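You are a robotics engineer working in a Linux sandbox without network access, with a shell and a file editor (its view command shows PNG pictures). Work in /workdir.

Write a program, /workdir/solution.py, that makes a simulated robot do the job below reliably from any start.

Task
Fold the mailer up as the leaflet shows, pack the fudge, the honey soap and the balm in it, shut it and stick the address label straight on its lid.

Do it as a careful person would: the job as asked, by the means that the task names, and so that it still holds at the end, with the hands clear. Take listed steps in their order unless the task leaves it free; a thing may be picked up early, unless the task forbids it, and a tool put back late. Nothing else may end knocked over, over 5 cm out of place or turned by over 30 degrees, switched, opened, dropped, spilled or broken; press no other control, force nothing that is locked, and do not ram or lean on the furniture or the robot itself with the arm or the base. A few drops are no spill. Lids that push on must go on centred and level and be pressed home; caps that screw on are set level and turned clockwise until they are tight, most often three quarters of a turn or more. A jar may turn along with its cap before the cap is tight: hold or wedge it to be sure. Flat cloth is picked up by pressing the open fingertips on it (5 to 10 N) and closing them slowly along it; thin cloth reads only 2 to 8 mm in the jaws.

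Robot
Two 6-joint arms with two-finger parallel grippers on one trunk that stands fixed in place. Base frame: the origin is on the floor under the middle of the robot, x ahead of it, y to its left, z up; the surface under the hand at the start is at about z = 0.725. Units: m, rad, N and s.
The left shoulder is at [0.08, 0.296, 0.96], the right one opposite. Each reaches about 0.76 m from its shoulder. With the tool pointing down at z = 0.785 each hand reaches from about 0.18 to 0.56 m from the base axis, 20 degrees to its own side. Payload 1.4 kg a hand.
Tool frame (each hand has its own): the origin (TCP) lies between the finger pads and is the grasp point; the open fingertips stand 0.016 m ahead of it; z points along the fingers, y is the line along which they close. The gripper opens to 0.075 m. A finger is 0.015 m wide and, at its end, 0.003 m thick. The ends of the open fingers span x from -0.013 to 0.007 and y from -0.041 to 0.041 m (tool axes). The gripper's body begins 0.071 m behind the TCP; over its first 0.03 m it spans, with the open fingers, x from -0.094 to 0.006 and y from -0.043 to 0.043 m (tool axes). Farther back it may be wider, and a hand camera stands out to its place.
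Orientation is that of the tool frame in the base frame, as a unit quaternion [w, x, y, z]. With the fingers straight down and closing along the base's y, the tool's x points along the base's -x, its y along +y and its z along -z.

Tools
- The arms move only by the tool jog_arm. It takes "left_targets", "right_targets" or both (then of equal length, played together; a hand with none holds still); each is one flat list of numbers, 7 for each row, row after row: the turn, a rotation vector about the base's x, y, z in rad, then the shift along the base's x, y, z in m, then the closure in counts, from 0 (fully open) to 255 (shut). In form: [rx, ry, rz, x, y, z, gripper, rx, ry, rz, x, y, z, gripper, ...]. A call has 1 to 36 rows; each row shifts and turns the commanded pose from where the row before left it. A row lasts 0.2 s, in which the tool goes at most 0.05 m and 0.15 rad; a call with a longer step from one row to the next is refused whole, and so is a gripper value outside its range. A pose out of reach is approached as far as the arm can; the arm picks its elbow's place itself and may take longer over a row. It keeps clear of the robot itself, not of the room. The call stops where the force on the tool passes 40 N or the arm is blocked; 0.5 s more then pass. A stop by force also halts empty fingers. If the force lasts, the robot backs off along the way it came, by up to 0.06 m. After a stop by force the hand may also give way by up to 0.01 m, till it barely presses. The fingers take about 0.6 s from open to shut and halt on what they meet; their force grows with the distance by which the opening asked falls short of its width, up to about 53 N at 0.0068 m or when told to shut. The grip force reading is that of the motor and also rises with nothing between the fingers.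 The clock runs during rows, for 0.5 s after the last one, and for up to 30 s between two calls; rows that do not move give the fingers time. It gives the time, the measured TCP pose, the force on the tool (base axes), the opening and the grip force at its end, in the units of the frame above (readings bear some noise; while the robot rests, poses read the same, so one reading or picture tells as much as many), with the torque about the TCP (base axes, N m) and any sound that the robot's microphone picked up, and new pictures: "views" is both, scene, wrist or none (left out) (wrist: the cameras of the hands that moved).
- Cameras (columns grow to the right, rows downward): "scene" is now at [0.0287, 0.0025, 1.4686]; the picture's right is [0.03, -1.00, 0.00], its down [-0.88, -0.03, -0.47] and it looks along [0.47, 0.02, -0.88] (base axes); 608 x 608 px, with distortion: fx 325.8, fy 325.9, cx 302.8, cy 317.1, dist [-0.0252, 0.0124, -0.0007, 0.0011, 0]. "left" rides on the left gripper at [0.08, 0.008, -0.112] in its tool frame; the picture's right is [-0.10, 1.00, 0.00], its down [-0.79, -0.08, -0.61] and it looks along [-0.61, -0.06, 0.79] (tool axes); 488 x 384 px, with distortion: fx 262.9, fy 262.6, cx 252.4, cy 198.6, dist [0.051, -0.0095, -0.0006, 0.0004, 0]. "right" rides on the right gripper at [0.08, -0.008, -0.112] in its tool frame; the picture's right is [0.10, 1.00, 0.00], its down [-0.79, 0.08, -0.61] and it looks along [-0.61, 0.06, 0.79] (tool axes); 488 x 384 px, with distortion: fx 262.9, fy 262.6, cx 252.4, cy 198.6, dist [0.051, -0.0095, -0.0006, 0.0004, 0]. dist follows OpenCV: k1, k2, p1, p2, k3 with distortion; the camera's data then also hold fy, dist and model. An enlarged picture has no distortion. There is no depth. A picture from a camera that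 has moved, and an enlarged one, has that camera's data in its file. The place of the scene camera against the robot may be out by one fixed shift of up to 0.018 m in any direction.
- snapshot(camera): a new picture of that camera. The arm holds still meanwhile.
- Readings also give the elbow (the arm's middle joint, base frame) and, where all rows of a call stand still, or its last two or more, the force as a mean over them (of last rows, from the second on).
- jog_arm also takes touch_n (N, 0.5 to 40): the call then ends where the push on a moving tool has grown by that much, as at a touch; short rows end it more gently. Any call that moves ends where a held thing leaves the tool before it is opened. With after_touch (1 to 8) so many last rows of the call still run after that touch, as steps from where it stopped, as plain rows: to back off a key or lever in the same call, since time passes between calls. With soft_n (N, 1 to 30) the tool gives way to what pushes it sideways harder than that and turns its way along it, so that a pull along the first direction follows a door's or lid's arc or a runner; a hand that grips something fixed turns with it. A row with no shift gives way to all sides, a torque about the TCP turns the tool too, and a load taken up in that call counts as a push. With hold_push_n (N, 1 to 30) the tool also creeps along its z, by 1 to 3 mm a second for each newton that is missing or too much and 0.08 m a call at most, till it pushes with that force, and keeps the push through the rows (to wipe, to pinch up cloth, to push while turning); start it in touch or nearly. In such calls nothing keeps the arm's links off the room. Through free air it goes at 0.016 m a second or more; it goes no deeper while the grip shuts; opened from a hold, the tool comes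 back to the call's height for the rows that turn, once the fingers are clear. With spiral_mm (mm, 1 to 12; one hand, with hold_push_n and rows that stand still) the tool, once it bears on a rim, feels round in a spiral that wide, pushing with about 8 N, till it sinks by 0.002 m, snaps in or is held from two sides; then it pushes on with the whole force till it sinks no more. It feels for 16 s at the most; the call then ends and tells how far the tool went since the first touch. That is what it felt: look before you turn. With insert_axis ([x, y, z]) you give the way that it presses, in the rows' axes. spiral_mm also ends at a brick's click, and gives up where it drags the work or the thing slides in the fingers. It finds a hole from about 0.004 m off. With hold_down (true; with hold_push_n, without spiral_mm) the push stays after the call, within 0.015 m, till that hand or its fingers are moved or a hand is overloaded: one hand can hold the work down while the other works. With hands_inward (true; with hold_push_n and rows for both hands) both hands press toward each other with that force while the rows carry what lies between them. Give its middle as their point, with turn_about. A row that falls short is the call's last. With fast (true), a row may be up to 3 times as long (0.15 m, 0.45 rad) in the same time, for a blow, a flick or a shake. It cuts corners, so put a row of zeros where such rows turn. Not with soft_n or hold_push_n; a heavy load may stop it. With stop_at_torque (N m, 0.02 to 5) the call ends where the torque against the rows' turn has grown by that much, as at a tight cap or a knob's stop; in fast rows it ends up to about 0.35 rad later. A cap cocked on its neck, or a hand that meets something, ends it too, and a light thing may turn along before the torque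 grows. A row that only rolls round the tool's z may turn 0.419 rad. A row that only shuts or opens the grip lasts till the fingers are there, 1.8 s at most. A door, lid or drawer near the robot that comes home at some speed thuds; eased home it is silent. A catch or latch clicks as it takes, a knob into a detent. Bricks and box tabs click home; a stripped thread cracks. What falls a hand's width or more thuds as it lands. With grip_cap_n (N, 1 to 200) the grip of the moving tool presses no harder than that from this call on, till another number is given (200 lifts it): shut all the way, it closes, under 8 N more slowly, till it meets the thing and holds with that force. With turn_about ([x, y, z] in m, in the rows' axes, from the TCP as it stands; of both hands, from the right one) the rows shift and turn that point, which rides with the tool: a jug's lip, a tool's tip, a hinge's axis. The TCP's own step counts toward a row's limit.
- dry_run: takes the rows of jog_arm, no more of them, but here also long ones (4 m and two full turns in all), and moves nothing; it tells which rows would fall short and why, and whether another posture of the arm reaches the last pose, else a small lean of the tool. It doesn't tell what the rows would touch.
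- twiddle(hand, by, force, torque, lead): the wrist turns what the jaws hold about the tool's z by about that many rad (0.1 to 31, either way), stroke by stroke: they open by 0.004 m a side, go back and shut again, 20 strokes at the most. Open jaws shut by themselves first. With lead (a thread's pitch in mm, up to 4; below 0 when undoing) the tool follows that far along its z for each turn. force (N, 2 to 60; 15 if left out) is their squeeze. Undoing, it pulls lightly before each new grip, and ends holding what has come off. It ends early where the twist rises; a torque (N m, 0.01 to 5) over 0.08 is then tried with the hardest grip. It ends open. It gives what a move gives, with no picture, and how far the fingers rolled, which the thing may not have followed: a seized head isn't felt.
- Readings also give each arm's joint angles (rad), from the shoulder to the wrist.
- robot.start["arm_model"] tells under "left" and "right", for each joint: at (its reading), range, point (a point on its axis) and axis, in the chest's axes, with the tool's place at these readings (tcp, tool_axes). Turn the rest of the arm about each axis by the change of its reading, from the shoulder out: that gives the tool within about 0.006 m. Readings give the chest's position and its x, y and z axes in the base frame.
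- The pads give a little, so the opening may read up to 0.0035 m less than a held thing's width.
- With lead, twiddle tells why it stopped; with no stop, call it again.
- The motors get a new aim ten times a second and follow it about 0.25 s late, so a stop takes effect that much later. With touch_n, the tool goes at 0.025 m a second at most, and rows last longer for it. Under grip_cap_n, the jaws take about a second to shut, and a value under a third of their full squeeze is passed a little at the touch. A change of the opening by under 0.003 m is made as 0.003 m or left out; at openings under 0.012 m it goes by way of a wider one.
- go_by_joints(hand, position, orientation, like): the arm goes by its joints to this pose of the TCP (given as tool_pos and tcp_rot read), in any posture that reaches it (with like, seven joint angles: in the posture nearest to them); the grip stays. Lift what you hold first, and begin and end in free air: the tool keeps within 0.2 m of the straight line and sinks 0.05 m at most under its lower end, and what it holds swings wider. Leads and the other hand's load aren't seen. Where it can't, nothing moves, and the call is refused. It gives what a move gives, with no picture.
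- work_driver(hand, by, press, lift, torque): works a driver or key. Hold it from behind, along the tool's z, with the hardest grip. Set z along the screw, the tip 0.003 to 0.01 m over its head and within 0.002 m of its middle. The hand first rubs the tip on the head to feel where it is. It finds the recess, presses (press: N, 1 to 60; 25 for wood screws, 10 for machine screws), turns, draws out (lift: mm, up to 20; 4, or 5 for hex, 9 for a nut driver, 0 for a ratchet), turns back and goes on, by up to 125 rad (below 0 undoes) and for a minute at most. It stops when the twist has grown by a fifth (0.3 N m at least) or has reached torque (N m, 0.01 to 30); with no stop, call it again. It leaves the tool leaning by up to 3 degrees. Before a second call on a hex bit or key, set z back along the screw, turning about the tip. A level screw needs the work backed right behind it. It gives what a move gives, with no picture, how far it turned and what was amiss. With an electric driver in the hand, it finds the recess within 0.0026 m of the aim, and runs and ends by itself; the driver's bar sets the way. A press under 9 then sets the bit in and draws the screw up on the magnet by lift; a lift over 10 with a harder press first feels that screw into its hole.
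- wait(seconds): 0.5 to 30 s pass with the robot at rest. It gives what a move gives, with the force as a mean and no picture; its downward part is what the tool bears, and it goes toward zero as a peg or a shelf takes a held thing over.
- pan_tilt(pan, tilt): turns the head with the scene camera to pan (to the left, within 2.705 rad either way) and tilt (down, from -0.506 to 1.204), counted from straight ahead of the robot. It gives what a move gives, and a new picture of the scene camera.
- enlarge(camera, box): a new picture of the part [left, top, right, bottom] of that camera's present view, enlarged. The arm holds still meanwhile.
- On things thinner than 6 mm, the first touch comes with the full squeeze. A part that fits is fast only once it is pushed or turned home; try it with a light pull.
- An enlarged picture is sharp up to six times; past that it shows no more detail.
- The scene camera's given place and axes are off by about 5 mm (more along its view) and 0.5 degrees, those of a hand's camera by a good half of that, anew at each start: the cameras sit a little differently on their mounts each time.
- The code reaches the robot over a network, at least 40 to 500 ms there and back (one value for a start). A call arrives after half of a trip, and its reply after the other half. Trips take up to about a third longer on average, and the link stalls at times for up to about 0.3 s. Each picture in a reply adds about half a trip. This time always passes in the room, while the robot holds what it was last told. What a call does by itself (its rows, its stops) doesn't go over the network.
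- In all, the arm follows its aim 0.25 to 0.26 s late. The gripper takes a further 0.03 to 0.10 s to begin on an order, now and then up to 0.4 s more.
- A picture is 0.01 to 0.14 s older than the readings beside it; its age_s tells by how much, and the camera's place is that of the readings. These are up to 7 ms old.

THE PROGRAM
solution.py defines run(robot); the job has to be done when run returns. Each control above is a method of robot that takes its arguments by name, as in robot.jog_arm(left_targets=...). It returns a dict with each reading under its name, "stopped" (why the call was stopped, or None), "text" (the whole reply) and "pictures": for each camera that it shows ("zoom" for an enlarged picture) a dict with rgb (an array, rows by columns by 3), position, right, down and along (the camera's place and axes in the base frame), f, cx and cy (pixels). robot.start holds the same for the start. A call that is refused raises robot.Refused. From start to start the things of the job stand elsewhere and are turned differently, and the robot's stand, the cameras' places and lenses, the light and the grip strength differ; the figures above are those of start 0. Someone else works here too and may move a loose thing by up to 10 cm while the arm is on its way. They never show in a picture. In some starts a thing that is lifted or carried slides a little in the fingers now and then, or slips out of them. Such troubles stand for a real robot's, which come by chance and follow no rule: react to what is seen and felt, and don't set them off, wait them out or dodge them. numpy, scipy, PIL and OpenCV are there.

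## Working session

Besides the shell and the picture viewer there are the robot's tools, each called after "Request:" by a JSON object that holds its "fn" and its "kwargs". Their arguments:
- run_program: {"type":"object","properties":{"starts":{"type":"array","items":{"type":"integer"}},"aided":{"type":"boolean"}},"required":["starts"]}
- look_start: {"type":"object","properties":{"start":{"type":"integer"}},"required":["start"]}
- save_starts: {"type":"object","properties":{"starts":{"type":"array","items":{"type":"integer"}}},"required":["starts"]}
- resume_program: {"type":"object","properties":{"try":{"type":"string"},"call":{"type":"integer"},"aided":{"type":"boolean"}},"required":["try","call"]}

Start 0 reads:
t: 0.0
left_tool_pos: [0.3968, 0.2148, 0.9407]
left_tcp_rot: [0.004, 0.002, 1.0, -0.004]
left_contact_force: [-0.5, -0.5, -0.1]
left_torque: [0.0, -0.01, 0.0]
left_gripper_width: 0.075
left_gripper_force: 0.0
left_joint angles: [0.216, 0.456, 0.0, 1.417, 1.26, 1.564, 0.213]
left_elbow: [0.193, 0.271, 1.197]
right_tool_pos: [0.3534, -0.4848, 0.9394]
right_tcp_rot: [0.001, 0.003, 1.0, -0.006]
right_contact_force: [-0.6, -0.2, -0.6]
right_torque: [0.01, -0.03, -0.01]
right_gripper_width: 0.075
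right_gripper_force: 0.1
right_joint angles: [-0.497, 0.438, 0.0, 1.45, 1.248, 1.581, -0.49]
right_elbow: [0.1759, -0.3629, 1.1989]
chest position: [0.0, -0.0001, 0.9599]
chest axes: [[1.0, -0.0002, 0.0], [0.0002, 1.0, 0.0], [0.0, 0.0, 1.0]]
head pan, tilt: [0.033, 1.079]
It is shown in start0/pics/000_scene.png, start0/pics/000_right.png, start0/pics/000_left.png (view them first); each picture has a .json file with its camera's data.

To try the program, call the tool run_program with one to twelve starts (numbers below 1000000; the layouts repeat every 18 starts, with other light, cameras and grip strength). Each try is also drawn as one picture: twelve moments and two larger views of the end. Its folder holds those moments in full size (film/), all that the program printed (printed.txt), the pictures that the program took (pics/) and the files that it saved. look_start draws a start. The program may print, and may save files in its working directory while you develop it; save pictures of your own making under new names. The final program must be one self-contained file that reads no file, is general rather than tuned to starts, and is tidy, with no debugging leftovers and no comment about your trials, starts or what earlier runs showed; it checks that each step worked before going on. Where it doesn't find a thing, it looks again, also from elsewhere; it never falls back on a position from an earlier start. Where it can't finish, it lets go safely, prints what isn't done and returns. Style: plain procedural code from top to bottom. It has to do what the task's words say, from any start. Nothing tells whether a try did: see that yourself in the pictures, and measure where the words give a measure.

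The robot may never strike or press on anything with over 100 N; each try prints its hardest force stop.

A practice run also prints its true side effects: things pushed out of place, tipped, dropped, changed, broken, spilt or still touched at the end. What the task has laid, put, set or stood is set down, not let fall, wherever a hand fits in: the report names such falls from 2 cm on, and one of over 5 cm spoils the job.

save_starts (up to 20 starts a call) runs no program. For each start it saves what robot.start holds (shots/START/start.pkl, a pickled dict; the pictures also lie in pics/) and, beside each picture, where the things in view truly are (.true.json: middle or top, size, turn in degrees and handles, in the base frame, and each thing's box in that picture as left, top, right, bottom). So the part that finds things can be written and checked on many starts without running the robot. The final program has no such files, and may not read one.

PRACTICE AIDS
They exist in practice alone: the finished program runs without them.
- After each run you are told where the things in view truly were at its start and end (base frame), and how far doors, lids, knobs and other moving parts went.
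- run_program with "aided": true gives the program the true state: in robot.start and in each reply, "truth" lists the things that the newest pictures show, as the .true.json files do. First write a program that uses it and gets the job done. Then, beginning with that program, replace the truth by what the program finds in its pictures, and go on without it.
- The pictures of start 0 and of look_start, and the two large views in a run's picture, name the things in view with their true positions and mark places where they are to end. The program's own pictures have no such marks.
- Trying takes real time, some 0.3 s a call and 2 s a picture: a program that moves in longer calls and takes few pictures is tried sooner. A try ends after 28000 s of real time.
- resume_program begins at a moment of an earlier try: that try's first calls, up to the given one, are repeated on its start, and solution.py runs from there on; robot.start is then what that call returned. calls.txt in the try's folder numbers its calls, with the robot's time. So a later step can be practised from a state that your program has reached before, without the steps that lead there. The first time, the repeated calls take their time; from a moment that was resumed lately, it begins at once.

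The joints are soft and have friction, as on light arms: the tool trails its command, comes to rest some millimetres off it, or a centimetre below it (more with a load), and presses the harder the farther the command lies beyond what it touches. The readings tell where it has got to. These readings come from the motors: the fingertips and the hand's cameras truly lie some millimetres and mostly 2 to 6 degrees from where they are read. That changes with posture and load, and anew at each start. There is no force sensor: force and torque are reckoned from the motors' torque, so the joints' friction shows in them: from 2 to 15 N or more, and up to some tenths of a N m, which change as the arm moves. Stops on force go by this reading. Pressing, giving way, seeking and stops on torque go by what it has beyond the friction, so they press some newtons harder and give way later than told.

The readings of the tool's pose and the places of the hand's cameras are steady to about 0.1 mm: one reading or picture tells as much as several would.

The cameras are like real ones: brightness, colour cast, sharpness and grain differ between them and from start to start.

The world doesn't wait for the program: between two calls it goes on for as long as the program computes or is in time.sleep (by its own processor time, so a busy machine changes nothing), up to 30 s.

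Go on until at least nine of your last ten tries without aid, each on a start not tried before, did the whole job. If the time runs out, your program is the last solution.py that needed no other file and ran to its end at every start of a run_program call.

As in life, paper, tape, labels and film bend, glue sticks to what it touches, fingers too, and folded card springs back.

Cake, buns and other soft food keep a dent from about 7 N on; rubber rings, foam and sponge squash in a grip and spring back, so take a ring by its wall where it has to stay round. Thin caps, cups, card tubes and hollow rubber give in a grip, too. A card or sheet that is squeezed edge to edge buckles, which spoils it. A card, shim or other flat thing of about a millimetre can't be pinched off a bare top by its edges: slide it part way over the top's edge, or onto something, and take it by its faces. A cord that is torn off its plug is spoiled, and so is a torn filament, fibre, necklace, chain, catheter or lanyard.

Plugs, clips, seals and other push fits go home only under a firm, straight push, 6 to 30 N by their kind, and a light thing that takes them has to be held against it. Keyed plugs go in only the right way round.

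```bash
cd /workdir; ls -laR . | head -50; cat start0/pics/*.json; nproc; free -g; python3 -V
```

```text
.:
total 16
drwxr-xr-x  4 agent agent 4096 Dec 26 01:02 .
drwxr-xr-x 22 root  root  4096 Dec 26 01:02 ..
drwxr-xr-x  2 agent agent 4096 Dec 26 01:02 pics
drwxr-xr-x  3 agent agent 4096 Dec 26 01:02 start0

./pics:
total 8
drwxr-xr-x 2 agent agent 4096 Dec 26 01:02 .
drwxr-xr-x 4 agent agent 4096 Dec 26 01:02 ..

./start0:
total 12
drwxr-xr-x 3 agent agent 4096 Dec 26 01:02 .
drwxr-xr-x 4 agent agent 4096 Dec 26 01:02 ..
drwxr-xr-x 2 agent agent 4096 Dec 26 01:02 pics

./start0/pics:
total 1108
drwxr-xr-x 2 agent agent   4096 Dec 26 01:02 .
drwxr-xr-x 3 agent agent   4096 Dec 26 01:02 ..
-rw-r--r-- 1 agent agent    277 Jan  1  1970 000_left.json
-rw-r--r-- 1 agent agent 303154 Jan  1  1970 000_left.png
-rw-r--r-- 1 agent agent    276 Jan  1  1970 000_right.json
-rw-r--r-- 1 agent agent 255146 Jan  1  1970 000_right.png
-rw-r--r-- 1 agent agent    277 Jan  1  1970 000_scene.json
-rw-r--r-- 1 agent agent 546265 Jan  1  1970 000_scene.png
{"position": [0.3163, 0.2234, 1.051], "right": [0.1023, 0.9947, -0.0094], "down": [0.7828, -0.0747, 0.6178], "along": [0.6139, -0.0705, -0.7863], "f": 262.9, "cx": 252.4, "cy": 198.6, "fy": 262.6, "dist": [0.051, -0.0095, -0.0006, 0.0004, 0], "model": "radial", "age_s": 0.096}{"position": [0.2731, -0.4902, 1.0515], "right": [-0.0909, 0.9958, -0.0135], "down": [0.7872, 0.0801, 0.6115], "along": [0.61, 0.0449, -0.7911], "f": 262.9, "cx": 252.4, "cy": 198.6, "fy": 262.6, "dist": [0.051, -0.0095, -0.0006, 0.0004, 0], "model": "radial", "age_s": 0.113}{"position": [0.0287, 0.0025, 1.4686], "right": [0.0326, -0.9995, 0.0], "down": [-0.8808, -0.0287, -0.4726], "along": [0.4724, 0.0154, -0.8813], "f": 325.8, "cx": 302.8, "cy": 317.1, "fy": 325.9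, "dist": [-0.0252, 0.0124, -0.0007, 0.0011, 0], "model": "radial", "age_s": 0.095}2
               total        used        free      shared  buff/cache   available
Mem:               3           0           3           0           0           3
Swap:              0           0           0
Python 3.13.15
```

View /workdir/start0/pics/000_scene.png

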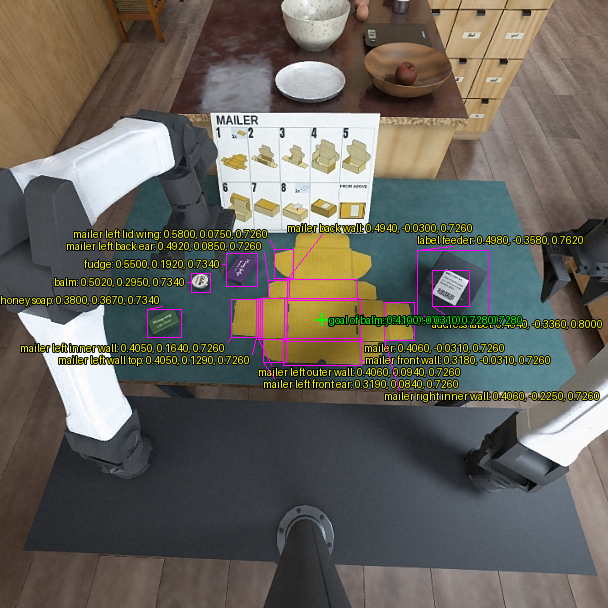

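View /workdir/start0/pics/000_left.png

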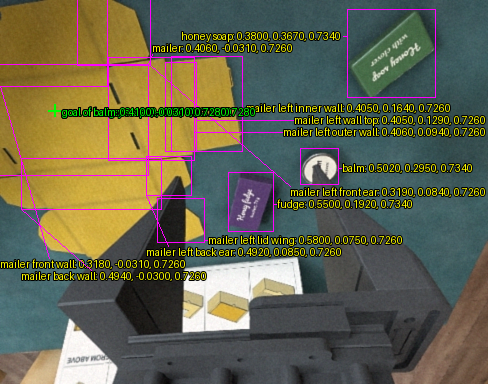

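View /workdir/start0/pics/000_right.png

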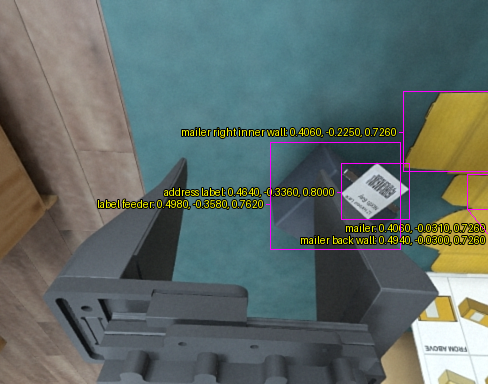

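Request:
{"fn": "save_starts", "kwargs": {"starts": [0,1,2,3,4,5,6,7,8,9,10,11,12,13,14,15,16,17]}}

```text
shots/0: start.pkl, pics/000_scene.true.json, pics/000_right.true.json, pics/000_left.true.json
shots/1: start.pkl, pics/000_scene.true.json, pics/000_right.true.json, pics/000_left.true.json
shots/2: start.pkl, pics/000_scene.true.json, pics/000_right.true.json, pics/000_left.true.json
shots/3: start.pkl, pics/000_scene.true.json, pics/000_right.true.json, pics/000_left.true.json
shots/4: start.pkl, pics/000_scene.true.json, pics/000_right.true.json, pics/000_left.true.json
shots/5: start.pkl, pics/000_scene.true.json, pics/000_right.true.json, pics/000_left.true.json
shots/6: start.pkl, pics/000_scene.true.json, pics/000_right.true.json, pics/000_left.true.json
shots/7: start.pkl, pics/000_scene.true.json, pics/000_right.true.json, pics/000_left.true.json
shots/8: start.pkl, pics/000_scene.true.json, pics/000_right.true.json, pics/000_left.true.json
shots/9: start.pkl, pics/000_scene.true.json, pics/000_right.true.json, pics/000_left.true.json
shots/10: start.pkl, pics/000_scene.true.json, pics/000_right.true.json, pics/000_left.true.json
shots/11: start.pkl, pics/000_scene.true.json, pics/000_right.true.json, pics/000_left.true.json
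shots/12: start.pkl, pics/000_scene.true.json, pics/000_right.true.json, pics/000_left.true.json
shots/13: start.pkl, pics/000_scene.true.json, pics/000_right.true.json, pics/000_left.true.json
shots/14: start.pkl, pics/000_scene.true.json, pics/000_right.true.json, pics/000_left.true.json
shots/15: start.pkl, pics/000_scene.true.json, pics/000_right.true.json, pics/000_left.true.json
shots/16: start.pkl, pics/000_scene.true.json, pics/000_right.true.json, pics/000_left.true.json
shots/17: start.pkl, pics/000_scene.true.json, pics/000_right.true.json, pics/000_left.true.json
```

```bash
cd /workdir; ls -la shots/0 shots/0/pics; cat shots/0/pics/000_scene.true.json; python3 -c "
import pickle
d=pickle.load(open('shots/0/start.pkl','rb'))
for k,v in d.items():
    if k=='pictures':
        for c,p in v.items(): print(c,{a:(b if a!='rgb' else b.shape) for a,b in p.items()})
    else: print(k,':',v)
"
```

```text
shots/0:
total 2200
drwxr-xr-x  3 agent agent    4096 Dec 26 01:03 .
drwxr-xr-x 20 agent agent    4096 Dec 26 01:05 ..
drwxr-xr-x  2 agent agent    4096 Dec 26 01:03 pics
-rw-r--r--  1 agent agent 2238449 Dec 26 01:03 start.pkl

shots/0/pics:
total 1120
drwxr-xr-x 2 agent agent   4096 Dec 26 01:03 .
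drwxr-xr-x 3 agent agent   4096 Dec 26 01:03 ..
-rw-r--r-- 1 agent agent    277 Jan  1  1970 000_left.json
-rw-r--r-- 1 agent agent 301240 Jan  1  1970 000_left.png
-rw-r--r-- 1 agent agent   3105 Jan  1  1970 000_left.true.json
-rw-r--r-- 1 agent agent    276 Jan  1  1970 000_right.json
-rw-r--r-- 1 agent agent 260136 Jan  1  1970 000_right.png
-rw-r--r-- 1 agent agent   2916 Jan  1  1970 000_right.true.json
-rw-r--r-- 1 agent agent    277 Jan  1  1970 000_scene.json
-rw-r--r-- 1 agent agent 545112 Jan  1  1970 000_scene.png
-rw-r--r-- 1 agent agent   3207 Jan  1  1970 000_scene.true.json
{"time_s": 0.0, "things": [{"name": "mailer", "centre": [0.406, -0.031, 0.726], "size": [0.186, 0.113, 0.003], "yaw": -90.0, "tilt": 0, "foot_top_z": [0.725, 0.728], "box": [284, 298, 360, 341]}, {"name": "fudge", "centre": [0.55, 0.192, 0.734], "size": [0.09, 0.048, 0.018], "yaw": 158.0, "tilt": 0, "foot_top_z": [0.725, 0.743], "box": [226, 253, 257, 286]}, {"name": "mailer inside", "top": [0.41, -0.031, 0.728], "size": [0.142, 0.086], "yaw": -90.0}, {"name": "honey soap", "centre": [0.38, 0.367, 0.734], "size": [0.07, 0.045, 0.018], "yaw": -55.0, "tilt": 0, "foot_top_z": [0.725, 0.743], "box": [147, 309, 181, 337]}, {"name": "balm", "centre": [0.502, 0.295, 0.734], "size": [0.049, 0.049, 0.018], "yaw": 175.0, "tilt": 0, "foot_top_z": [0.725, 0.743], "box": [191, 273, 210, 292]}, {"name": "address label", "centre": [0.464, -0.336, 0.8], "size": [0.06, 0.085, 0.0], "yaw": -123.0, "tilt": 0, "foot_top_z": [0.799, 0.801], "box": [432, 270, 469, 306]}, {"name": "mailer left inner wall", "centre": [0.405, 0.164, 0.726], "handles": [[0.405, 0.187, 0.726]], "moves": "turns", "axis": [1.0, 0.0, 0.0], "pivot": [0.405, 0.133, 0.726], "now": 0.0, "shut_open": [90.0, 0.0], "box": [231, 299, 260,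 337]}, {"name": "mailer left wall top", "centre": [0.405, 0.129, 0.726], "moves": "turns", "axis": [1.0, 0.0, 0.0], "pivot": [0.405, 0.126, 0.726], "now": 0.0, "shut_open": [90.0, 0.0], "box": [256, 299, 262, 337]}, {"name": "mailer left outer wall", "centre": [0.406, 0.094, 0.726], "moves": "turns", "axis": [1.0, 0.0, 0.0], "pivot": [0.406, 0.063, 0.726], "now": -0.0, "shut_open": [90.0, 0.0], "box": [258, 298, 287, 339]}, {"name": "label feeder", "centre": [0.498, -0.358, 0.762], "size": [0.12, 0.118, 0.075], "yaw": -123.0, "tilt": 0, "foot_top_z": [0.725, 0.8], "box": [417, 250, 488, 316]}, {"name": "mailer left front ear", "centre": [0.319, 0.084, 0.726], "handles": [[0.323, 0.104, 0.726]], "moves": "turns", "axis": [1.0, 0.0, 0.0], "pivot": [0.317, 0.059, 0.726], "now": -0.0, "shut_open": [90.0, 0.0], "box": [263, 339, 286, 362]}, {"name": "mailer left back ear", "centre": [0.492, 0.085, 0.726], "handles": [[0.488, 0.104, 0.726]], "moves": "turns", "axis": [1.0, 0.0, 0.0], "pivot": [0.494, 0.06, 0.726], "now": 0.0, "shut_open": [90.0, 0.0], "box": [268, 280, 289, 298]}, {"name": "mailer left lid wing", "centre": [0.58, 0.075, 0.726], "handles": [[0.592, 0.098, 0.726]], "moves": "turns", "axis": [1.0, 0.0, 0.0], "pivot": [0.578, 0.052, 0.726], "now": 0.0, "shut_open": [90.0, 0.0], "box": [274, 249, 293, 278]}, {"name": "mailer front wall", "centre": [0.318, -0.031, 0.726], "moves": "turns", "axis": [0.0, 1.0, 0.0], "pivot": [0.349, -0.031, 0.726], "now": 0.0, "shut_open": [90.0, 0.0], "box": [283, 338, 361, 365]}, {"name": "mailer right inner wall", "centre": [0.406, -0.225, 0.726], "handles": [[0.406, -0.248, 0.726]], "moves": "turns", "axis": [-1.0, 0.0, 0.0], "pivot": [0.406, -0.194, 0.726], "now": 0.0, "shut_open": [90.0, 0.0], "box": [384, 302, 414, 340]}, {"name":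 "mailer back wall", "centre": [0.494, -0.03, 0.726], "moves": "turns", "axis": [0.0, -1.0, 0.0], "pivot": [0.462, -0.03, 0.726], "now": -0.0, "shut_open": [90.0, 0.0], "box": [287, 279, 357, 300]}]}stopped : None
text : t: 0.0
left_tool_pos: [0.3968, 0.2148, 0.9407]
left_tcp_rot: [0.004, 0.002, 1.0, -0.004]
left_contact_force: [-0.5, -0.5, -0.1]
left_torque: [0.0, -0.01, 0.0]
left_gripper_width: 0.075
left_gripper_force: 0.0
left_joint angles: [0.216, 0.456, 0.0, 1.417, 1.26, 1.564, 0.213]
left_elbow: [0.193, 0.271, 1.197]
right_tool_pos: [0.3534, -0.4848, 0.9394]
right_tcp_rot: [0.001, 0.003, 1.0, -0.006]
right_contact_force: [-0.6, -0.2, -0.6]
right_torque: [0.01, -0.03, -0.01]
right_gripper_width: 0.075
right_gripper_force: 0.1
right_joint angles: [-0.497, 0.438, 0.0, 1.45, 1.248, 1.581, -0.49]
right_elbow: [0.1759, -0.3629, 1.1989]
chest position: [0.0, -0.0001, 0.9599]
chest axes: [[1.0, -0.0002, 0.0], [0.0002, 1.0, 0.0], [0.0, 0.0, 1.0]]
head pan, tilt: [0.033, 1.079]
t : 0.0
left_tool_pos : [0.3968, 0.2148, 0.9407]
left_tcp_rot : [0.004, 0.002, 1.0, -0.004]
left_contact_force : [-0.5, -0.5, -0.1]
left_torque : [0.0, -0.01, 0.0]
left_gripper_width : 0.075
left_gripper_force : 0.0
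left_joint angles : [0.216, 0.456, 0.0, 1.417, 1.26, 1.564, 0.213]
left_elbow : [0.193, 0.271, 1.197]
right_tool_pos : [0.3534, -0.4848, 0.9394]
right_tcp_rot : [0.001, 0.003, 1.0, -0.006]
right_contact_force : [-0.6, -0.2, -0.6]
right_torque : [0.01, -0.03, -0.01]
right_gripper_width : 0.075
right_gripper_force : 0.1
right_joint angles : [-0.497, 0.438, 0.0, 1.45, 1.248, 1.581, -0.49]
right_elbow : [0.1759, -0.3629, 1.1989]
chest position : [0.0, -0.0001, 0.9599]
chest axes : [[1.0, -0.0002, 0.0], [0.0002, 1.0, 0.0], [0.0, 0.0, 1.0]]
head pan, tilt : [0.033, 1.079]
scene {'position': array([0.0287, 0.0025, 1.4686]), 'right': array([ 0.0326, -0.9995,  0.    ]), 'down': array([-0.8808, -0.0287, -0.4726]), 'along': array([ 0.4724,  0.0154, -0.8813]), 'f': 325.8, 'cx': 302.8, 'cy': 317.1, 'fy': 325.9, 'dist': array([-0.0252,  0.0124, -0.0007,  0.0011,  0.    ]), 'model': 'radial', 'age_s': 0.095, 'rgb': (608, 608, 3)}
right {'position': array([ 0.2731, -0.4902,  1.0515]), 'right': array([-0.0909,  0.9958, -0.0135]), 'down': array([0.7872, 0.0801, 0.6115]), 'along': array([ 0.61  ,  0.0449, -0.7911]), 'f': 262.9, 'cx': 252.4, 'cy': 198.6, 'fy': 262.6, 'dist': array([ 0.051 , -0.0095, -0.0006,  0.0004,  0.    ]), 'model': 'radial', 'age_s': 0.113, 'rgb': (384, 488, 3)}
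left {'position': array([0.3163, 0.2234, 1.051 ]), 'right': array([ 0.1023,  0.9947, -0.0094]), 'down': array([ 0.7828, -0.0747,  0.6178]), 'along': array([ 0.6139, -0.0705, -0.7863]), 'f': 262.9, 'cx': 252.4, 'cy': 198.6, 'fy': 262.6, 'dist': array([ 0.051 , -0.0095, -0.0006,  0.0004,  0.    ]), 'model': 'radial', 'age_s': 0.096, 'rgb': (384, 488, 3)}
arm_model : {'left': {'at': [0.21712, 0.45623, 0.0, 1.41703, 1.25978, 1.56434, 0.2131], 'range': [[-2.58309, 3.01942], [-1.53589, 2.05949], [0.0, 0.0], [0.03491, 3.05433], [-1.53589, 1.53589], [0.03491, 3.10669], [-2.05949, 2.05949]], 'point': [[0.06, 0.3, -0.0409], [0.0795, 0.2957, 0.0], [0.0795, 0.2957, 0.0], [0.1931, 0.2706, 0.237], [0.4389, 0.2164, 0.2213], [0.4781, 0.2077, 0.1476], [0.4398, 0.216, 0.112]], 'axis': [[0.0, 0.0, -1.0], [0.2155, 0.9765, 0.0], [0.0, 0.0, 0.0], [0.2155, 0.9765, 0.0], [0.2155, 0.9765, 0.0], [0.9765, -0.2155, 0.0086], [-0.007, 0.0082, 0.9999]], 'slides': [False, False, False, False, False, False, False], 'tcp': [0.3967, 0.2151, -0.0193], 'tool_axes': [[-1.0, 0.0041, -0.007], [0.0041, 1.0, -0.0082], [0.007, -0.0082, -0.9999]]}, 'right': {'at': [-0.4969, 0.43738, 0.0, 1.45002, 1.24739, 1.58092, -0.49114], 'range': [[-2.58309, 3.01942], [-1.53589, 2.05949], [0.0, 0.0], [0.03491, 3.05433], [-1.53589, 1.53589], [0.03491, 3.10669], [-2.05949, 2.05949]], 'point': [[0.06, -0.3, -0.0409], [0.0776, -0.3095, 0.0], [0.0776, -0.3095, 0.0], [0.1759, -0.3628, 0.2392], [0.397, -0.4827, 0.2199], [0.4321, -0.5018, 0.1461], [0.3974, -0.4834, 0.1106]], 'axis': [[0.0, 0.0, 1.0], [0.4767, 0.879, 0.0], [0.0, 0.0, 0.0], [0.4767, 0.879, 0.0], [0.4767, 0.879, 0.0], [-0.879, 0.4767, -0.0067], [0.0011, -0.0121, -0.9999]], 'slides': [False, False, False, False, False, False, False], 'tcp': [0.3536, -0.4847, -0.0205], 'tool_axes':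 [[-1.0, 0.0057, -0.0011], [0.0058, 0.9999, -0.0121], [0.0011, -0.0121, -0.9999]]}}
```

```bash
cd /workdir; python3 -c "
from PIL import Image
W=Image.new('RGB',(3*608,3*400))
for n in range(2):
  for i in range(9):
    im=Image.open(f'shots/{n*9+i}/pics/000_scene.png').crop((0,50,608,450))
    W.paste(im,((i%3)*608,(i//3)*400))
  W.save(f'pics/ov{n}.png')
"
python3 -c "
import json
for s in range(18):
    T={}
    for c in ['scene','left','right']:
        for t in json.load(open(f'shots/{s}/pics/000_{c}.true.json'))['things']: T[t['name']]=t
    print(s)
    for n in ['mailer','mailer inside','fudge','honey soap','balm','address label','label feeder']:
        if n in T: t=T[n]; print('   ',n,t.get('centre',t.get('top')),t['size'],t['yaw'])
    print('   other:',[n for n in T if not n.startswith('mailer') and n not in ['fudge','honey soap','balm','address label','label feeder']])
"
```

```text
0
    mailer [0.406, -0.031, 0.726] [0.186, 0.113, 0.003] -90.0
    mailer inside [0.41, -0.031, 0.728] [0.142, 0.086] -90.0
    fudge [0.55, 0.192, 0.734] [0.09, 0.048, 0.018] 158.0
    honey soap [0.38, 0.367, 0.734] [0.07, 0.045, 0.018] -55.0
    balm [0.502, 0.295, 0.734] [0.049, 0.049, 0.018] 175.0
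    address label [0.464, -0.336, 0.8] [0.06, 0.085, 0.0] -123.0
    label feeder [0.498, -0.358, 0.762] [0.12, 0.118, 0.075] -123.0
   other: []
1
    mailer [0.337, -0.008, 0.726] [0.186, 0.113, 0.003] -115.0
    mailer inside [0.341, -0.009, 0.728] [0.142, 0.086] -115.0
    fudge [0.491, 0.413, 0.734] [0.09, 0.048, 0.018] 173.0
    honey soap [0.326, 0.395, 0.734] [0.07, 0.045, 0.018] 41.0
    balm [0.422, 0.311, 0.734] [0.049, 0.049, 0.018] -79.0
    address label [0.413, -0.265, 0.8] [0.06, 0.085, 0.0] -107.0
   other: []
2
    mailer [0.371, -0.03, 0.726] [0.186, 0.113, 0.003] -70.0
    mailer inside [0.375, -0.029, 0.728] [0.142, 0.086] -70.0
    fudge [0.318, 0.319, 0.734] [0.09, 0.048, 0.018] 156.0
    honey soap [0.419, 0.416, 0.734] [0.07, 0.045, 0.018] 41.0
    balm [0.516, 0.304, 0.734] [0.049, 0.049, 0.018] -77.0
    address label [0.325, -0.293, 0.8] [0.06, 0.085, 0.0] -122.0
   other: []
3
    mailer [0.273, -0.121, 0.726] [0.186, 0.113, 0.003] -97.0
    mailer inside [0.277, -0.121, 0.728] [0.142, 0.086] -97.0
    fudge [0.429, 0.136, 0.734] [0.09, 0.048, 0.018] -81.0
    honey soap [0.207, 0.241, 0.734] [0.07, 0.045, 0.018] 128.0
    balm [0.36, 0.41, 0.734] [0.049, 0.049, 0.018] 176.0
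    address label [0.34, -0.417, 0.8] [0.06, 0.085, 0.0] -118.0
   other: []
4
    mailer [0.419, 0.044, 0.726] [0.186, 0.113, 0.003] -95.0
    mailer inside [0.423, 0.043, 0.728] [0.142, 0.086] -95.0
    fudge [0.51, 0.509, 0.734] [0.09, 0.048, 0.018] 154.0
    honey soap [0.605, 0.284, 0.734] [0.07, 0.045, 0.018] 11.0
    balm [0.405, 0.397, 0.734] [0.049, 0.049, 0.018] 101.0
    address label [0.572, -0.241, 0.8] [0.06, 0.085, 0.0] -61.0
   other: []
5
    mailer [0.306, -0.028, 0.726] [0.186, 0.113, 0.003] -120.0
    mailer inside [0.309, -0.03, 0.728] [0.142, 0.086] -120.0
    fudge [0.445, 0.267, 0.734] [0.09, 0.048, 0.018] 16.0
    honey soap [0.288, 0.272, 0.734] [0.07, 0.045, 0.018] 141.0
    balm [0.5, 0.152, 0.734] [0.049, 0.049, 0.018] 79.0
    address label [0.359, -0.339, 0.8] [0.06, 0.085, 0.0] -110.0
   other: []
6
    mailer [0.248, 0.053, 0.726] [0.186, 0.113, 0.003] -102.0
    mailer inside [0.252, 0.052, 0.728] [0.142, 0.086] -102.0
    fudge [0.497, 0.289, 0.734] [0.09, 0.048, 0.018] -84.0
    honey soap [0.257, 0.349, 0.734] [0.07, 0.045, 0.018] 101.0
    balm [0.32, 0.455, 0.734] [0.049, 0.049, 0.018] 98.0
    address label [0.489, -0.233, 0.8] [0.06, 0.085, 0.0] -116.0
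   other: []
7
    mailer [0.317, -0.015, 0.726] [0.186, 0.113, 0.003] -88.0
    mailer inside [0.321, -0.015, 0.728] [0.142, 0.086] -88.0
    fudge [0.572, 0.225, 0.734] [0.09, 0.048, 0.018] -130.0
    honey soap [0.409, 0.222, 0.734] [0.07, 0.045, 0.018] 0.0
    balm [0.288, 0.313, 0.734] [0.049, 0.049, 0.018] -154.0
    address label [0.557, -0.433, 0.8] [0.06, 0.085, 0.0] -54.0
   other: []
8
    mailer [0.393, 0.075, 0.726] [0.186, 0.113, 0.003] -116.0
    mailer inside [0.396, 0.074, 0.728] [0.142, 0.086] -116.0
    fudge [0.512, 0.471, 0.734] [0.09, 0.048, 0.018] -160.0
    honey soap [0.35, 0.381, 0.734] [0.07, 0.045, 0.018] -101.0
    balm [0.55, 0.348, 0.734] [0.049, 0.049, 0.018] 62.0
    address label [0.494, -0.265, 0.8] [0.06, 0.085, 0.0] -121.0
   other: []
9
    mailer [0.238, 0.126, 0.726] [0.186, 0.113, 0.003] -107.0
    mailer inside [0.242, 0.125, 0.728] [0.142, 0.086] -107.0
    fudge [0.485, 0.291, 0.734] [0.09, 0.048, 0.018] -143.0
    honey soap [0.392, 0.468, 0.734] [0.07, 0.045, 0.018] -57.0
    balm [0.295, 0.441, 0.734] [0.049, 0.049, 0.018] 144.0
    address label [0.39, -0.19, 0.8] [0.06, 0.085, 0.0] -124.0
   other: []
10
    mailer [0.356, 0.037, 0.726] [0.186, 0.113, 0.003] -87.0
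    mailer inside [0.36, 0.037, 0.728] [0.142, 0.086] -87.0
    fudge [0.516, 0.345, 0.734] [0.09, 0.048, 0.018] 92.0
    honey soap [0.426, 0.271, 0.734] [0.07, 0.045, 0.018] 115.0
    balm [0.246, 0.252, 0.734] [0.049, 0.049, 0.018] 143.0
    address label [0.521, -0.294, 0.8] [0.06, 0.085, 0.0] -111.0
   other: []
11
    mailer [0.336, -0.063, 0.726] [0.186, 0.113, 0.003] -81.0
    mailer inside [0.34, -0.063, 0.728] [0.142, 0.086] -81.0
    fudge [0.367, 0.269, 0.734] [0.09, 0.048, 0.018] 179.0
    honey soap [0.537, 0.207, 0.734] [0.07, 0.045, 0.018] -98.0
    balm [0.405, 0.376, 0.734] [0.049, 0.049, 0.018] -27.0
    address label [0.537, -0.329, 0.8] [0.06, 0.085, 0.0] -75.0
   other: []
12
    mailer [0.326, -0.001, 0.726] [0.186, 0.113, 0.003] -81.0
    mailer inside [0.33, 0.0, 0.728] [0.142, 0.086] -81.0
    fudge [0.499, 0.432, 0.734] [0.09, 0.048, 0.018] 77.0
    honey soap [0.437, 0.315, 0.734] [0.07, 0.045, 0.018] 29.0
    balm [0.325, 0.306, 0.734] [0.049, 0.049, 0.018] -103.0
    address label [0.389, -0.358, 0.8] [0.06, 0.085, 0.0] -53.0
   other: []
13
    mailer [0.36, -0.066, 0.726] [0.186, 0.113, 0.003] -65.0
    mailer inside [0.364, -0.064, 0.728] [0.142, 0.086] -65.0
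    fudge [0.376, 0.374, 0.734] [0.09, 0.048, 0.018] -60.0
    honey soap [0.568, 0.225, 0.734] [0.07, 0.045, 0.018] 23.0
    balm [0.228, 0.334, 0.734] [0.049, 0.049, 0.018] 83.0
    address label [0.426, -0.395, 0.8] [0.06, 0.085, 0.0] -76.0
   other: []
14
    mailer [0.449, -0.126, 0.726] [0.186, 0.113, 0.003] -76.0
    mailer inside [0.453, -0.125, 0.728] [0.142, 0.086] -76.0
    fudge [0.533, 0.338, 0.734] [0.09, 0.048, 0.018] -161.0
    honey soap [0.599, 0.113, 0.734] [0.07, 0.045, 0.018] -142.0
    balm [0.445, 0.208, 0.734] [0.049, 0.049, 0.018] 59.0
    address label [0.586, -0.429, 0.8] [0.06, 0.085, 0.0] -75.0
   other: []
15
    mailer [0.299, 0.044, 0.726] [0.186, 0.113, 0.003] -106.0
    mailer inside [0.303, 0.043, 0.728] [0.142, 0.086] -106.0
    fudge [0.525, 0.278, 0.734] [0.09, 0.048, 0.018] -86.0
    honey soap [0.402, 0.307, 0.734] [0.07, 0.045, 0.018] -36.0
    balm [0.206, 0.425, 0.734] [0.049, 0.049, 0.018] 22.0
    address label [0.301, -0.318, 0.8] [0.06, 0.085, 0.0] -57.0
   other: []
16
    mailer [0.351, -0.007, 0.726] [0.186, 0.113, 0.003] -115.0
    mailer inside [0.355, -0.008, 0.728] [0.142, 0.086] -115.0
    fudge [0.506, 0.278, 0.734] [0.09, 0.048, 0.018] 34.0
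    honey soap [0.253, 0.307, 0.734] [0.07, 0.045, 0.018] 83.0
    balm [0.331, 0.482, 0.734] [0.049, 0.049, 0.018] 98.0
    address label [0.371, -0.367, 0.8] [0.06, 0.085, 0.0] -74.0
   other: []
17
    mailer [0.371, 0.065, 0.726] [0.186, 0.113, 0.003] -106.0
    mailer inside [0.375, 0.064, 0.728] [0.142, 0.086] -106.0
    fudge [0.63, 0.26, 0.734] [0.09, 0.048, 0.018] 62.0
    honey soap [0.499, 0.432, 0.734] [0.07, 0.045, 0.018] 93.0
    balm [0.287, 0.353, 0.734] [0.049, 0.049, 0.018] 31.0
    address label [0.368, -0.361, 0.8] [0.06, 0.085, 0.0] -88.0
   other: []
```

View /workdir/pics/ov0.png

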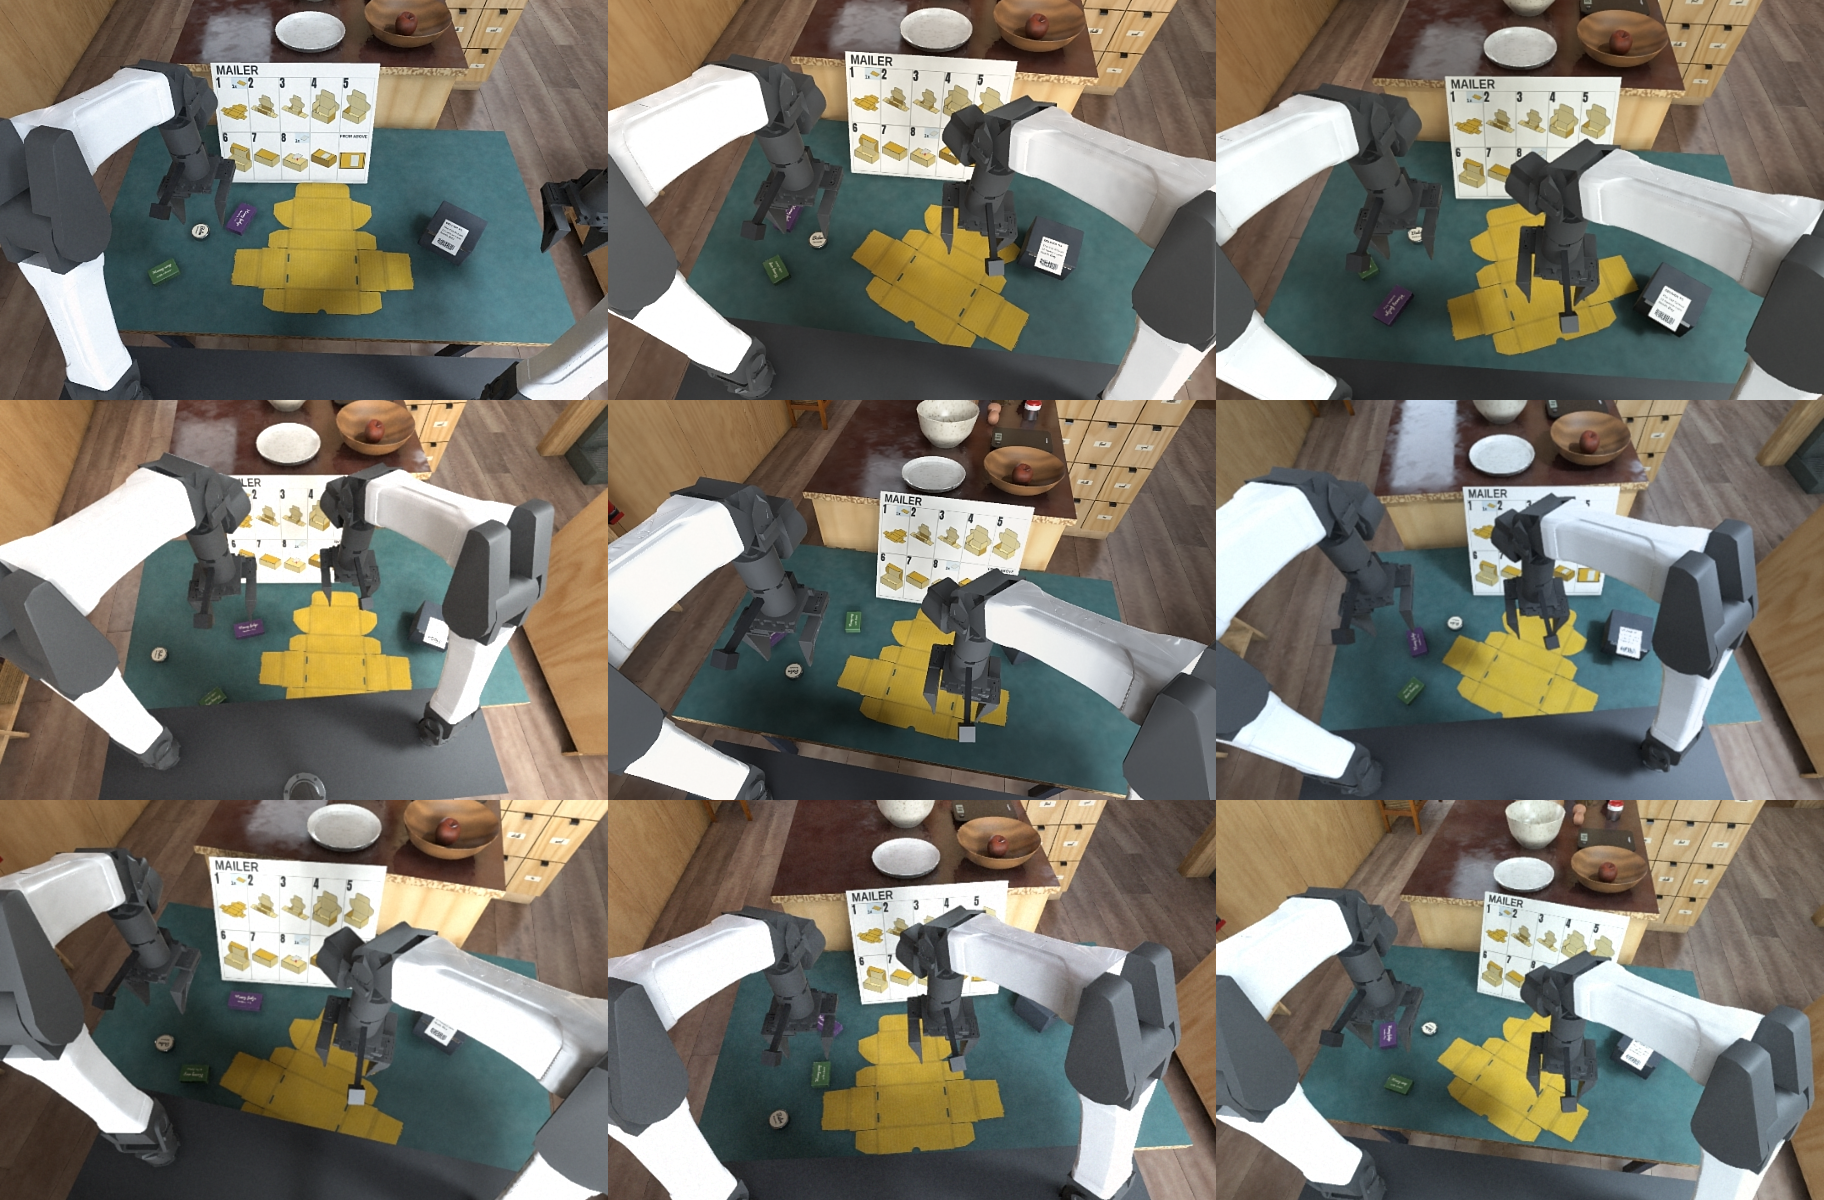

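View /workdir/pics/ov1.png

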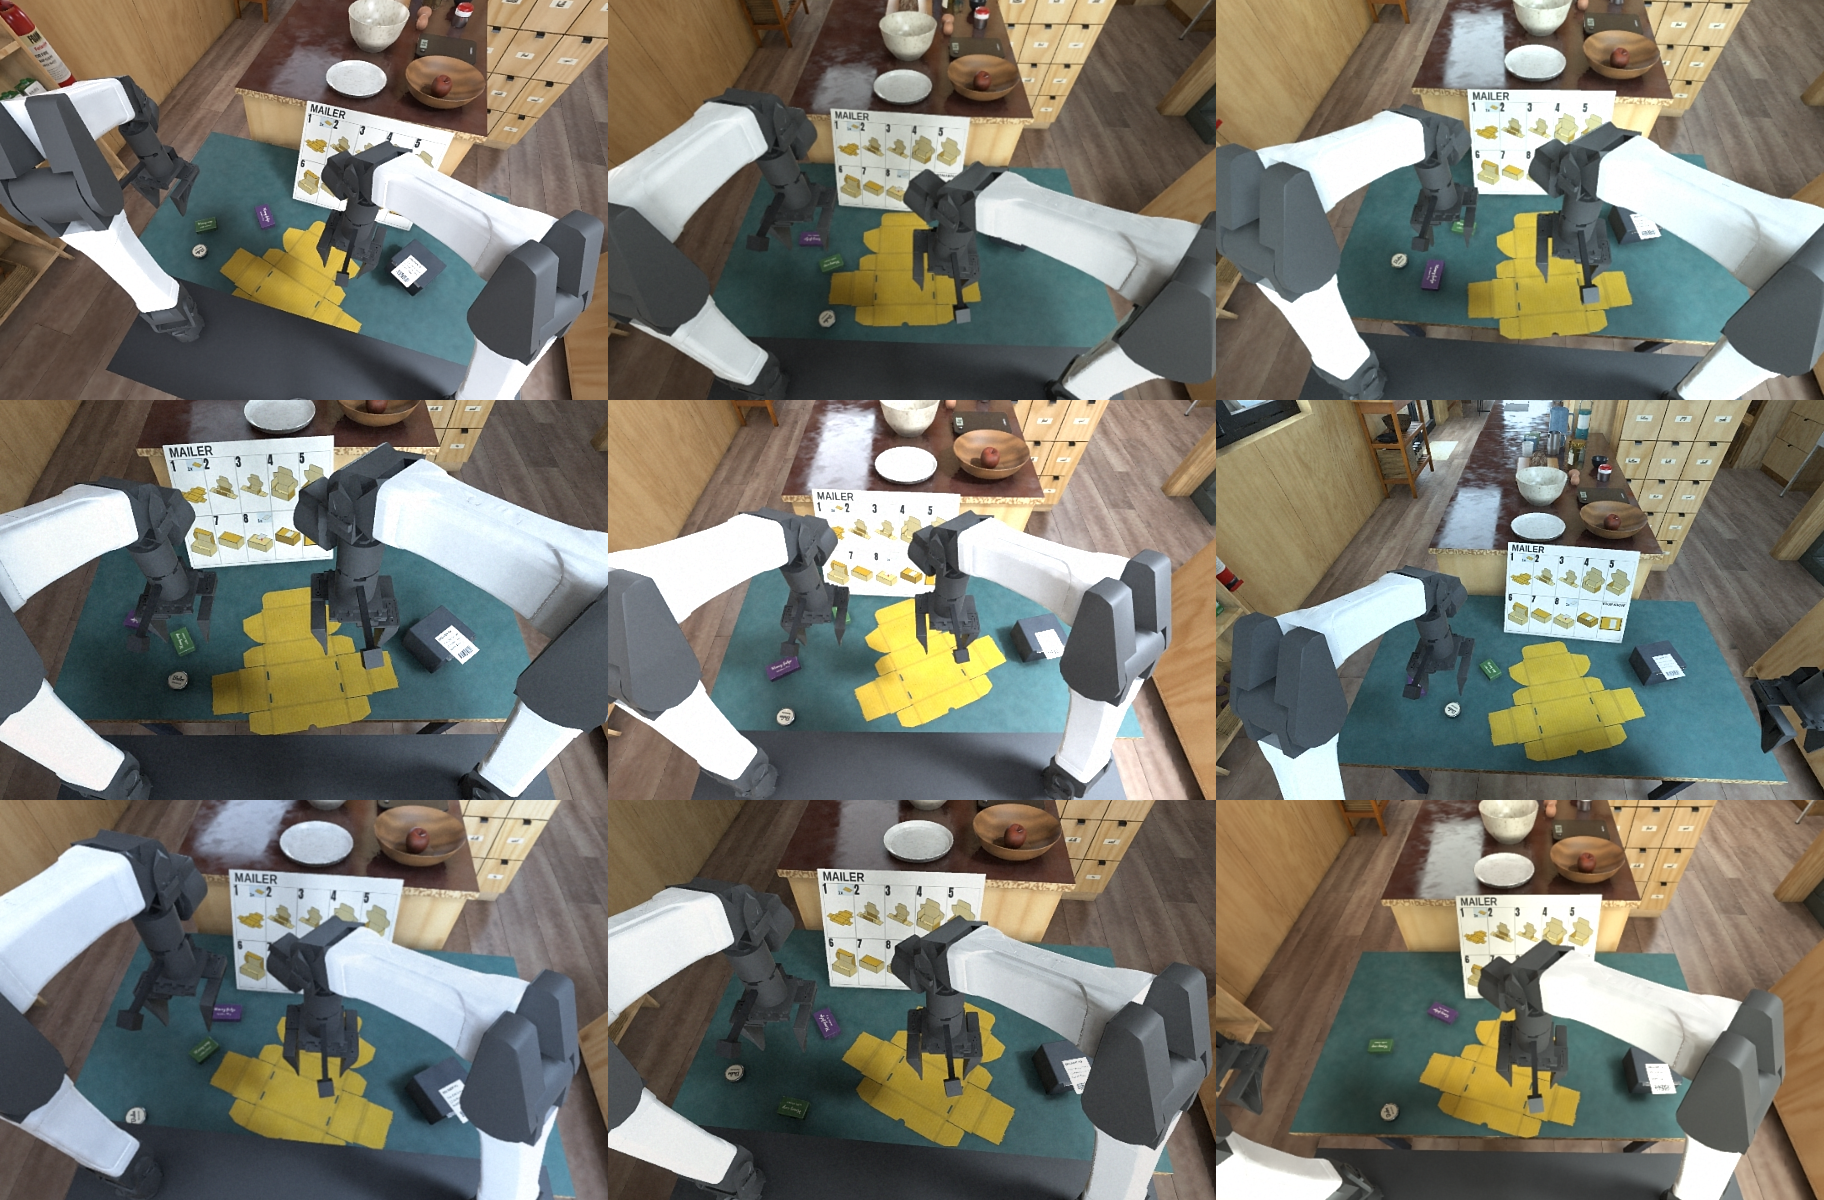

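```bash
cd /workdir; cat > solution.py <<'EOF'
import numpy as np, pickle
from PIL import Image
def run(robot):
    print(robot.start.get('truth'))
    r=robot.jog_arm(left_targets=[0,0,0,0,0.04,0,0]*5)
    print(r['text'])
    for i,b in enumerate([[205,105,385,240],[210,120,310,185],[280,120,385,185],[210,175,310,240],[280,175,385,240],[220,220,425,380],[225,270,325,370],[270,225,375,310],[405,235,505,335]]):
        r=robot.enlarge(camera='scene',box=b)
        print(r['text'])
        print({k:v for k,v in r['pictures']['zoom'].items() if k!='rgb'}, r['pictures']['zoom']['rgb'].shape)
    print(r.get('truth'))
    print(dir(robot))
EOF
```

```text
(no output)
```

Request:
{"fn": "run_program", "kwargs": {"starts": [0], "aided": true}}

```text
start 0: the program ran to its end; ended at 4 s after 10 calls; force stops 0; side effects: none; picture: runs/002_start0/film.png
truly, at the start (base frame, m): mailer middle [0.406, -0.031, 0.726], turned -90.0 degrees; fudge middle [0.55, 0.192, 0.734], turned 158.0 degrees; mailer inside top [0.41, -0.031, 0.728], turned -90.0 degrees; honey soap middle [0.38, 0.367, 0.734], turned -55.0 degrees; balm middle [0.502, 0.295, 0.734], turned 175.0 degrees; address label middle [0.464, -0.336, 0.8], turned -123.0 degrees; mailer left inner wall middle [0.405, 0.164, 0.726], turned to 0.0 degrees (shut 90.0, open 0.0); mailer left wall top middle [0.405, 0.129, 0.726], turned to 0.0 degrees (shut 90.0, open 0.0); mailer left outer wall middle [0.406, 0.094, 0.726], turned to -0.0 degrees (shut 90.0, open 0.0); label feeder middle [0.498, -0.358, 0.762], turned -123.0 degrees; mailer left front ear middle [0.319, 0.084, 0.726], turned to -0.0 degrees (shut 90.0, open 0.0); mailer left back ear middle [0.492, 0.085, 0.726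], turned to 0.0 degrees (shut 90.0, open 0.0); mailer left lid wing middle [0.58, 0.075, 0.726], turned to 0.0 degrees (shut 90.0, open 0.0); mailer front wall middle [0.318, -0.031, 0.726], turned to 0.0 degrees (shut 90.0, open 0.0); mailer right inner wall middle [0.406, -0.225, 0.726], turned to 0.0 degrees (shut 90.0, open 0.0); mailer back wall middle [0.494, -0.03, 0.726], turned to -0.0 degrees (shut 90.0, open 0.0)
truly, at the end (base frame, m): mailer middle [0.406, -0.031, 0.726], turned -90.0 degrees; fudge middle [0.55, 0.192, 0.734], turned 158.0 degrees; mailer inside top [0.41, -0.031, 0.728], turned -90.0 degrees; honey soap middle [0.38, 0.367, 0.734], turned -55.0 degrees; balm middle [0.502, 0.295, 0.734], turned 175.0 degrees; address label middle [0.464, -0.336, 0.8], turned -123.0 degrees; label feeder middle [0.498, -0.358, 0.762], turned -123.0 degrees; mailer left inner wall middle [0.405, 0.164, 0.726], turned to 0.0 degrees (shut 90.0, open 0.0); mailer right inner wall middle [0.406, -0.225, 0.726], turned to 0.0 degrees (shut 90.0, open 0.0); mailer left wall top middle [0.405, 0.129, 0.726], turned to 0.0 degrees (shut 90.0, open 0.0); mailer right wall top middle [0.406, -0.19, 0.726], turned to 0.0 degrees (shut 90.0, open 0.0); mailer left outer wall middle [0.406, 0.094, 0.726], turned to -0.0 degrees (shut 90.0, open 0.0); mailer right outer wall middle [0.406, -0.156, 0.726], turned to -0.0 degrees (shut 90.0, open 0.0); mailer right front ear middle [0.319, -0.146, 0.726], turned to -0.0 degrees (shut 90.0, open 0.0); mailer left front ear middle [0.319, 0.084, 0.726], turned to -0.0 degrees (shut 90.0, open 0.0); mailer left back ear middle [0.492, 0.085, 0.726], turned to 0.0 degrees (shut 90.0, open 0.0)
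truly, parts that move: mailer left inner wall turns from 90 (shut) to 0 (open) degrees: 0 at the start, 0 to 0 on the way, 0 at the end; mailer left wall top turns from 90 (shut) to 0 (open) degrees: 0 at the start, 0 to 0 on the way, 0 at the end; mailer left outer wall turns from 90 (shut) to 0 (open) degrees: -0 at the start, -0 to -0 on the way, -0 at the end; mailer left front ear turns from 90 (shut) to 0 (open) degrees: -0 at the start, -0 to -0 on the way, -0 at the end; mailer left back ear turns from 90 (shut) to 0 (open) degrees: 0 at the start, 0 to 0 on the way, 0 at the end; mailer left lid wing turns from 90 (shut) to 0 (open) degrees: 0 at the start, 0 to 0 on the way, 0 at the end; mailer front wall turns from 90 (shut) to 0 (open) degrees: 0 at the start, 0 to 0 on the way, 0 at the end; mailer right inner wall turns from 90 (shut) to 0 (open) degrees: 0 at the start, 0 to 0 on the way, 0 at the end
.085, 0.0], 'yaw': -123.0, 'tilt': 0, 'foot_top_z': [0.799, 0.801]}, {'name': 'label feeder', 'centre': [0.498, -0.358, 0.762], 'size': [0.12, 0.118, 0.075], 'yaw': -123.0, 'tilt': 0, 'foot_top_z': [0.725, 0.8]}, {'name': 'mailer left inner wall', 'centre': [0.405, 0.164, 0.726], 'handles': [[0.405, 0.187, 0.726]], 'moves': 'turns', 'axis': [1.0, 0.0, 0.0], 'pivot': [0.405, 0.133, 0.726], 'now': 0.0, 'shut_open': [90.0, 0.0]}, {'name': 'mailer right inner wall', 'centre': [0.406, -0.225, 0.726], 'handles': [[0.406, -0.248, 0.726]], 'moves': 'turns', 'axis': [-1.0, 0.0, 0.0], 'pivot': [0.406, -0.194, 0.726], 'now': 0.0, 'shut_open': [90.0, 0.0]}, {'name': 'mailer left wall top', 'centre': [0.405, 0.129, 0.726], 'moves': 'turns', 'axis': [1.0, 0.0, 0.0], 'pivot': [0.405, 0.126, 0.726], 'now': 0.0, 'shut_open': [90.0, 0.0]}, {'name': 'mailer right wall top', 'centre':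 [0.406, -0.19, 0.726], 'moves': 'turns', 'axis': [-1.0, 0.0, 0.0], 'pivot': [0.406, -0.187, 0.726], 'now': 0.0, 'shut_open': [90.0, 0.0]}, {'name': 'mailer left outer wall', 'centre': [0.406, 0.094, 0.726], 'moves': 'turns', 'axis': [1.0, 0.0, 0.0], 'pivot': [0.406, 0.063, 0.726], 'now': -0.0, 'shut_open': [90.0, 0.0]}, {'name': 'mailer right outer wall', 'centre': [0.406, -0.156, 0.726], 'moves': 'turns', 'axis': [-1.0, 0.0, 0.0], 'pivot': [0.406, -0.124, 0.726], 'now': -0.0, 'shut_open': [90.0, 0.0]}, {'name': 'mailer right front ear', 'centre': [0.319, -0.146, 0.726], 'handles': [[0.323, -0.165, 0.726]], 'moves': 'turns', 'axis': [-1.0, 0.0, 0.0], 'pivot': [0.317, -0.121, 0.726], 'now': -0.0, 'shut_open': [90.0, 0.0]}, {'name': 'mailer left front ear', 'centre': [0.319, 0.084, 0.726], 'handles': [[0.323, 0.104, 0.726]], 'moves': 'turns', 'axis': [1.0, 0.0, 0.0], 'pivot': [0.317, 0.059, 0.726], 'now': -0.0, 'shut_open': [90.0, 0.0]}, {'name': 'mailer left back ear', 'centre': [0.492, 0.085, 0.726], 'handles': [[0.488, 0.104, 0.726]], 'moves': 'turns', 'axis': [1.0, 0.0, 0.0], 'pivot': [0.494, 0.06, 0.726], 'now': 0.0, 'shut_open': [90.0, 0.0]}]
['Refused', '__class__', '__delattr__', '__dict__', '__dir__', '__doc__', '__eq__', '__firstlineno__', '__format__', '__ge__', '__getattr__', '__getattribute__', '__getstate__', '__gt__', '__hash__', '__init__', '__init_subclass__', '__le__', '__lt__', '__module__', '__ne__', '__new__', '__reduce__', '__reduce_ex__', '__repr__', '__setattr__', '__sizeof__', '__static_attributes__', '__str__', '__subclasshook__', '__weakref__', '_answer', '_n', 'start']
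```

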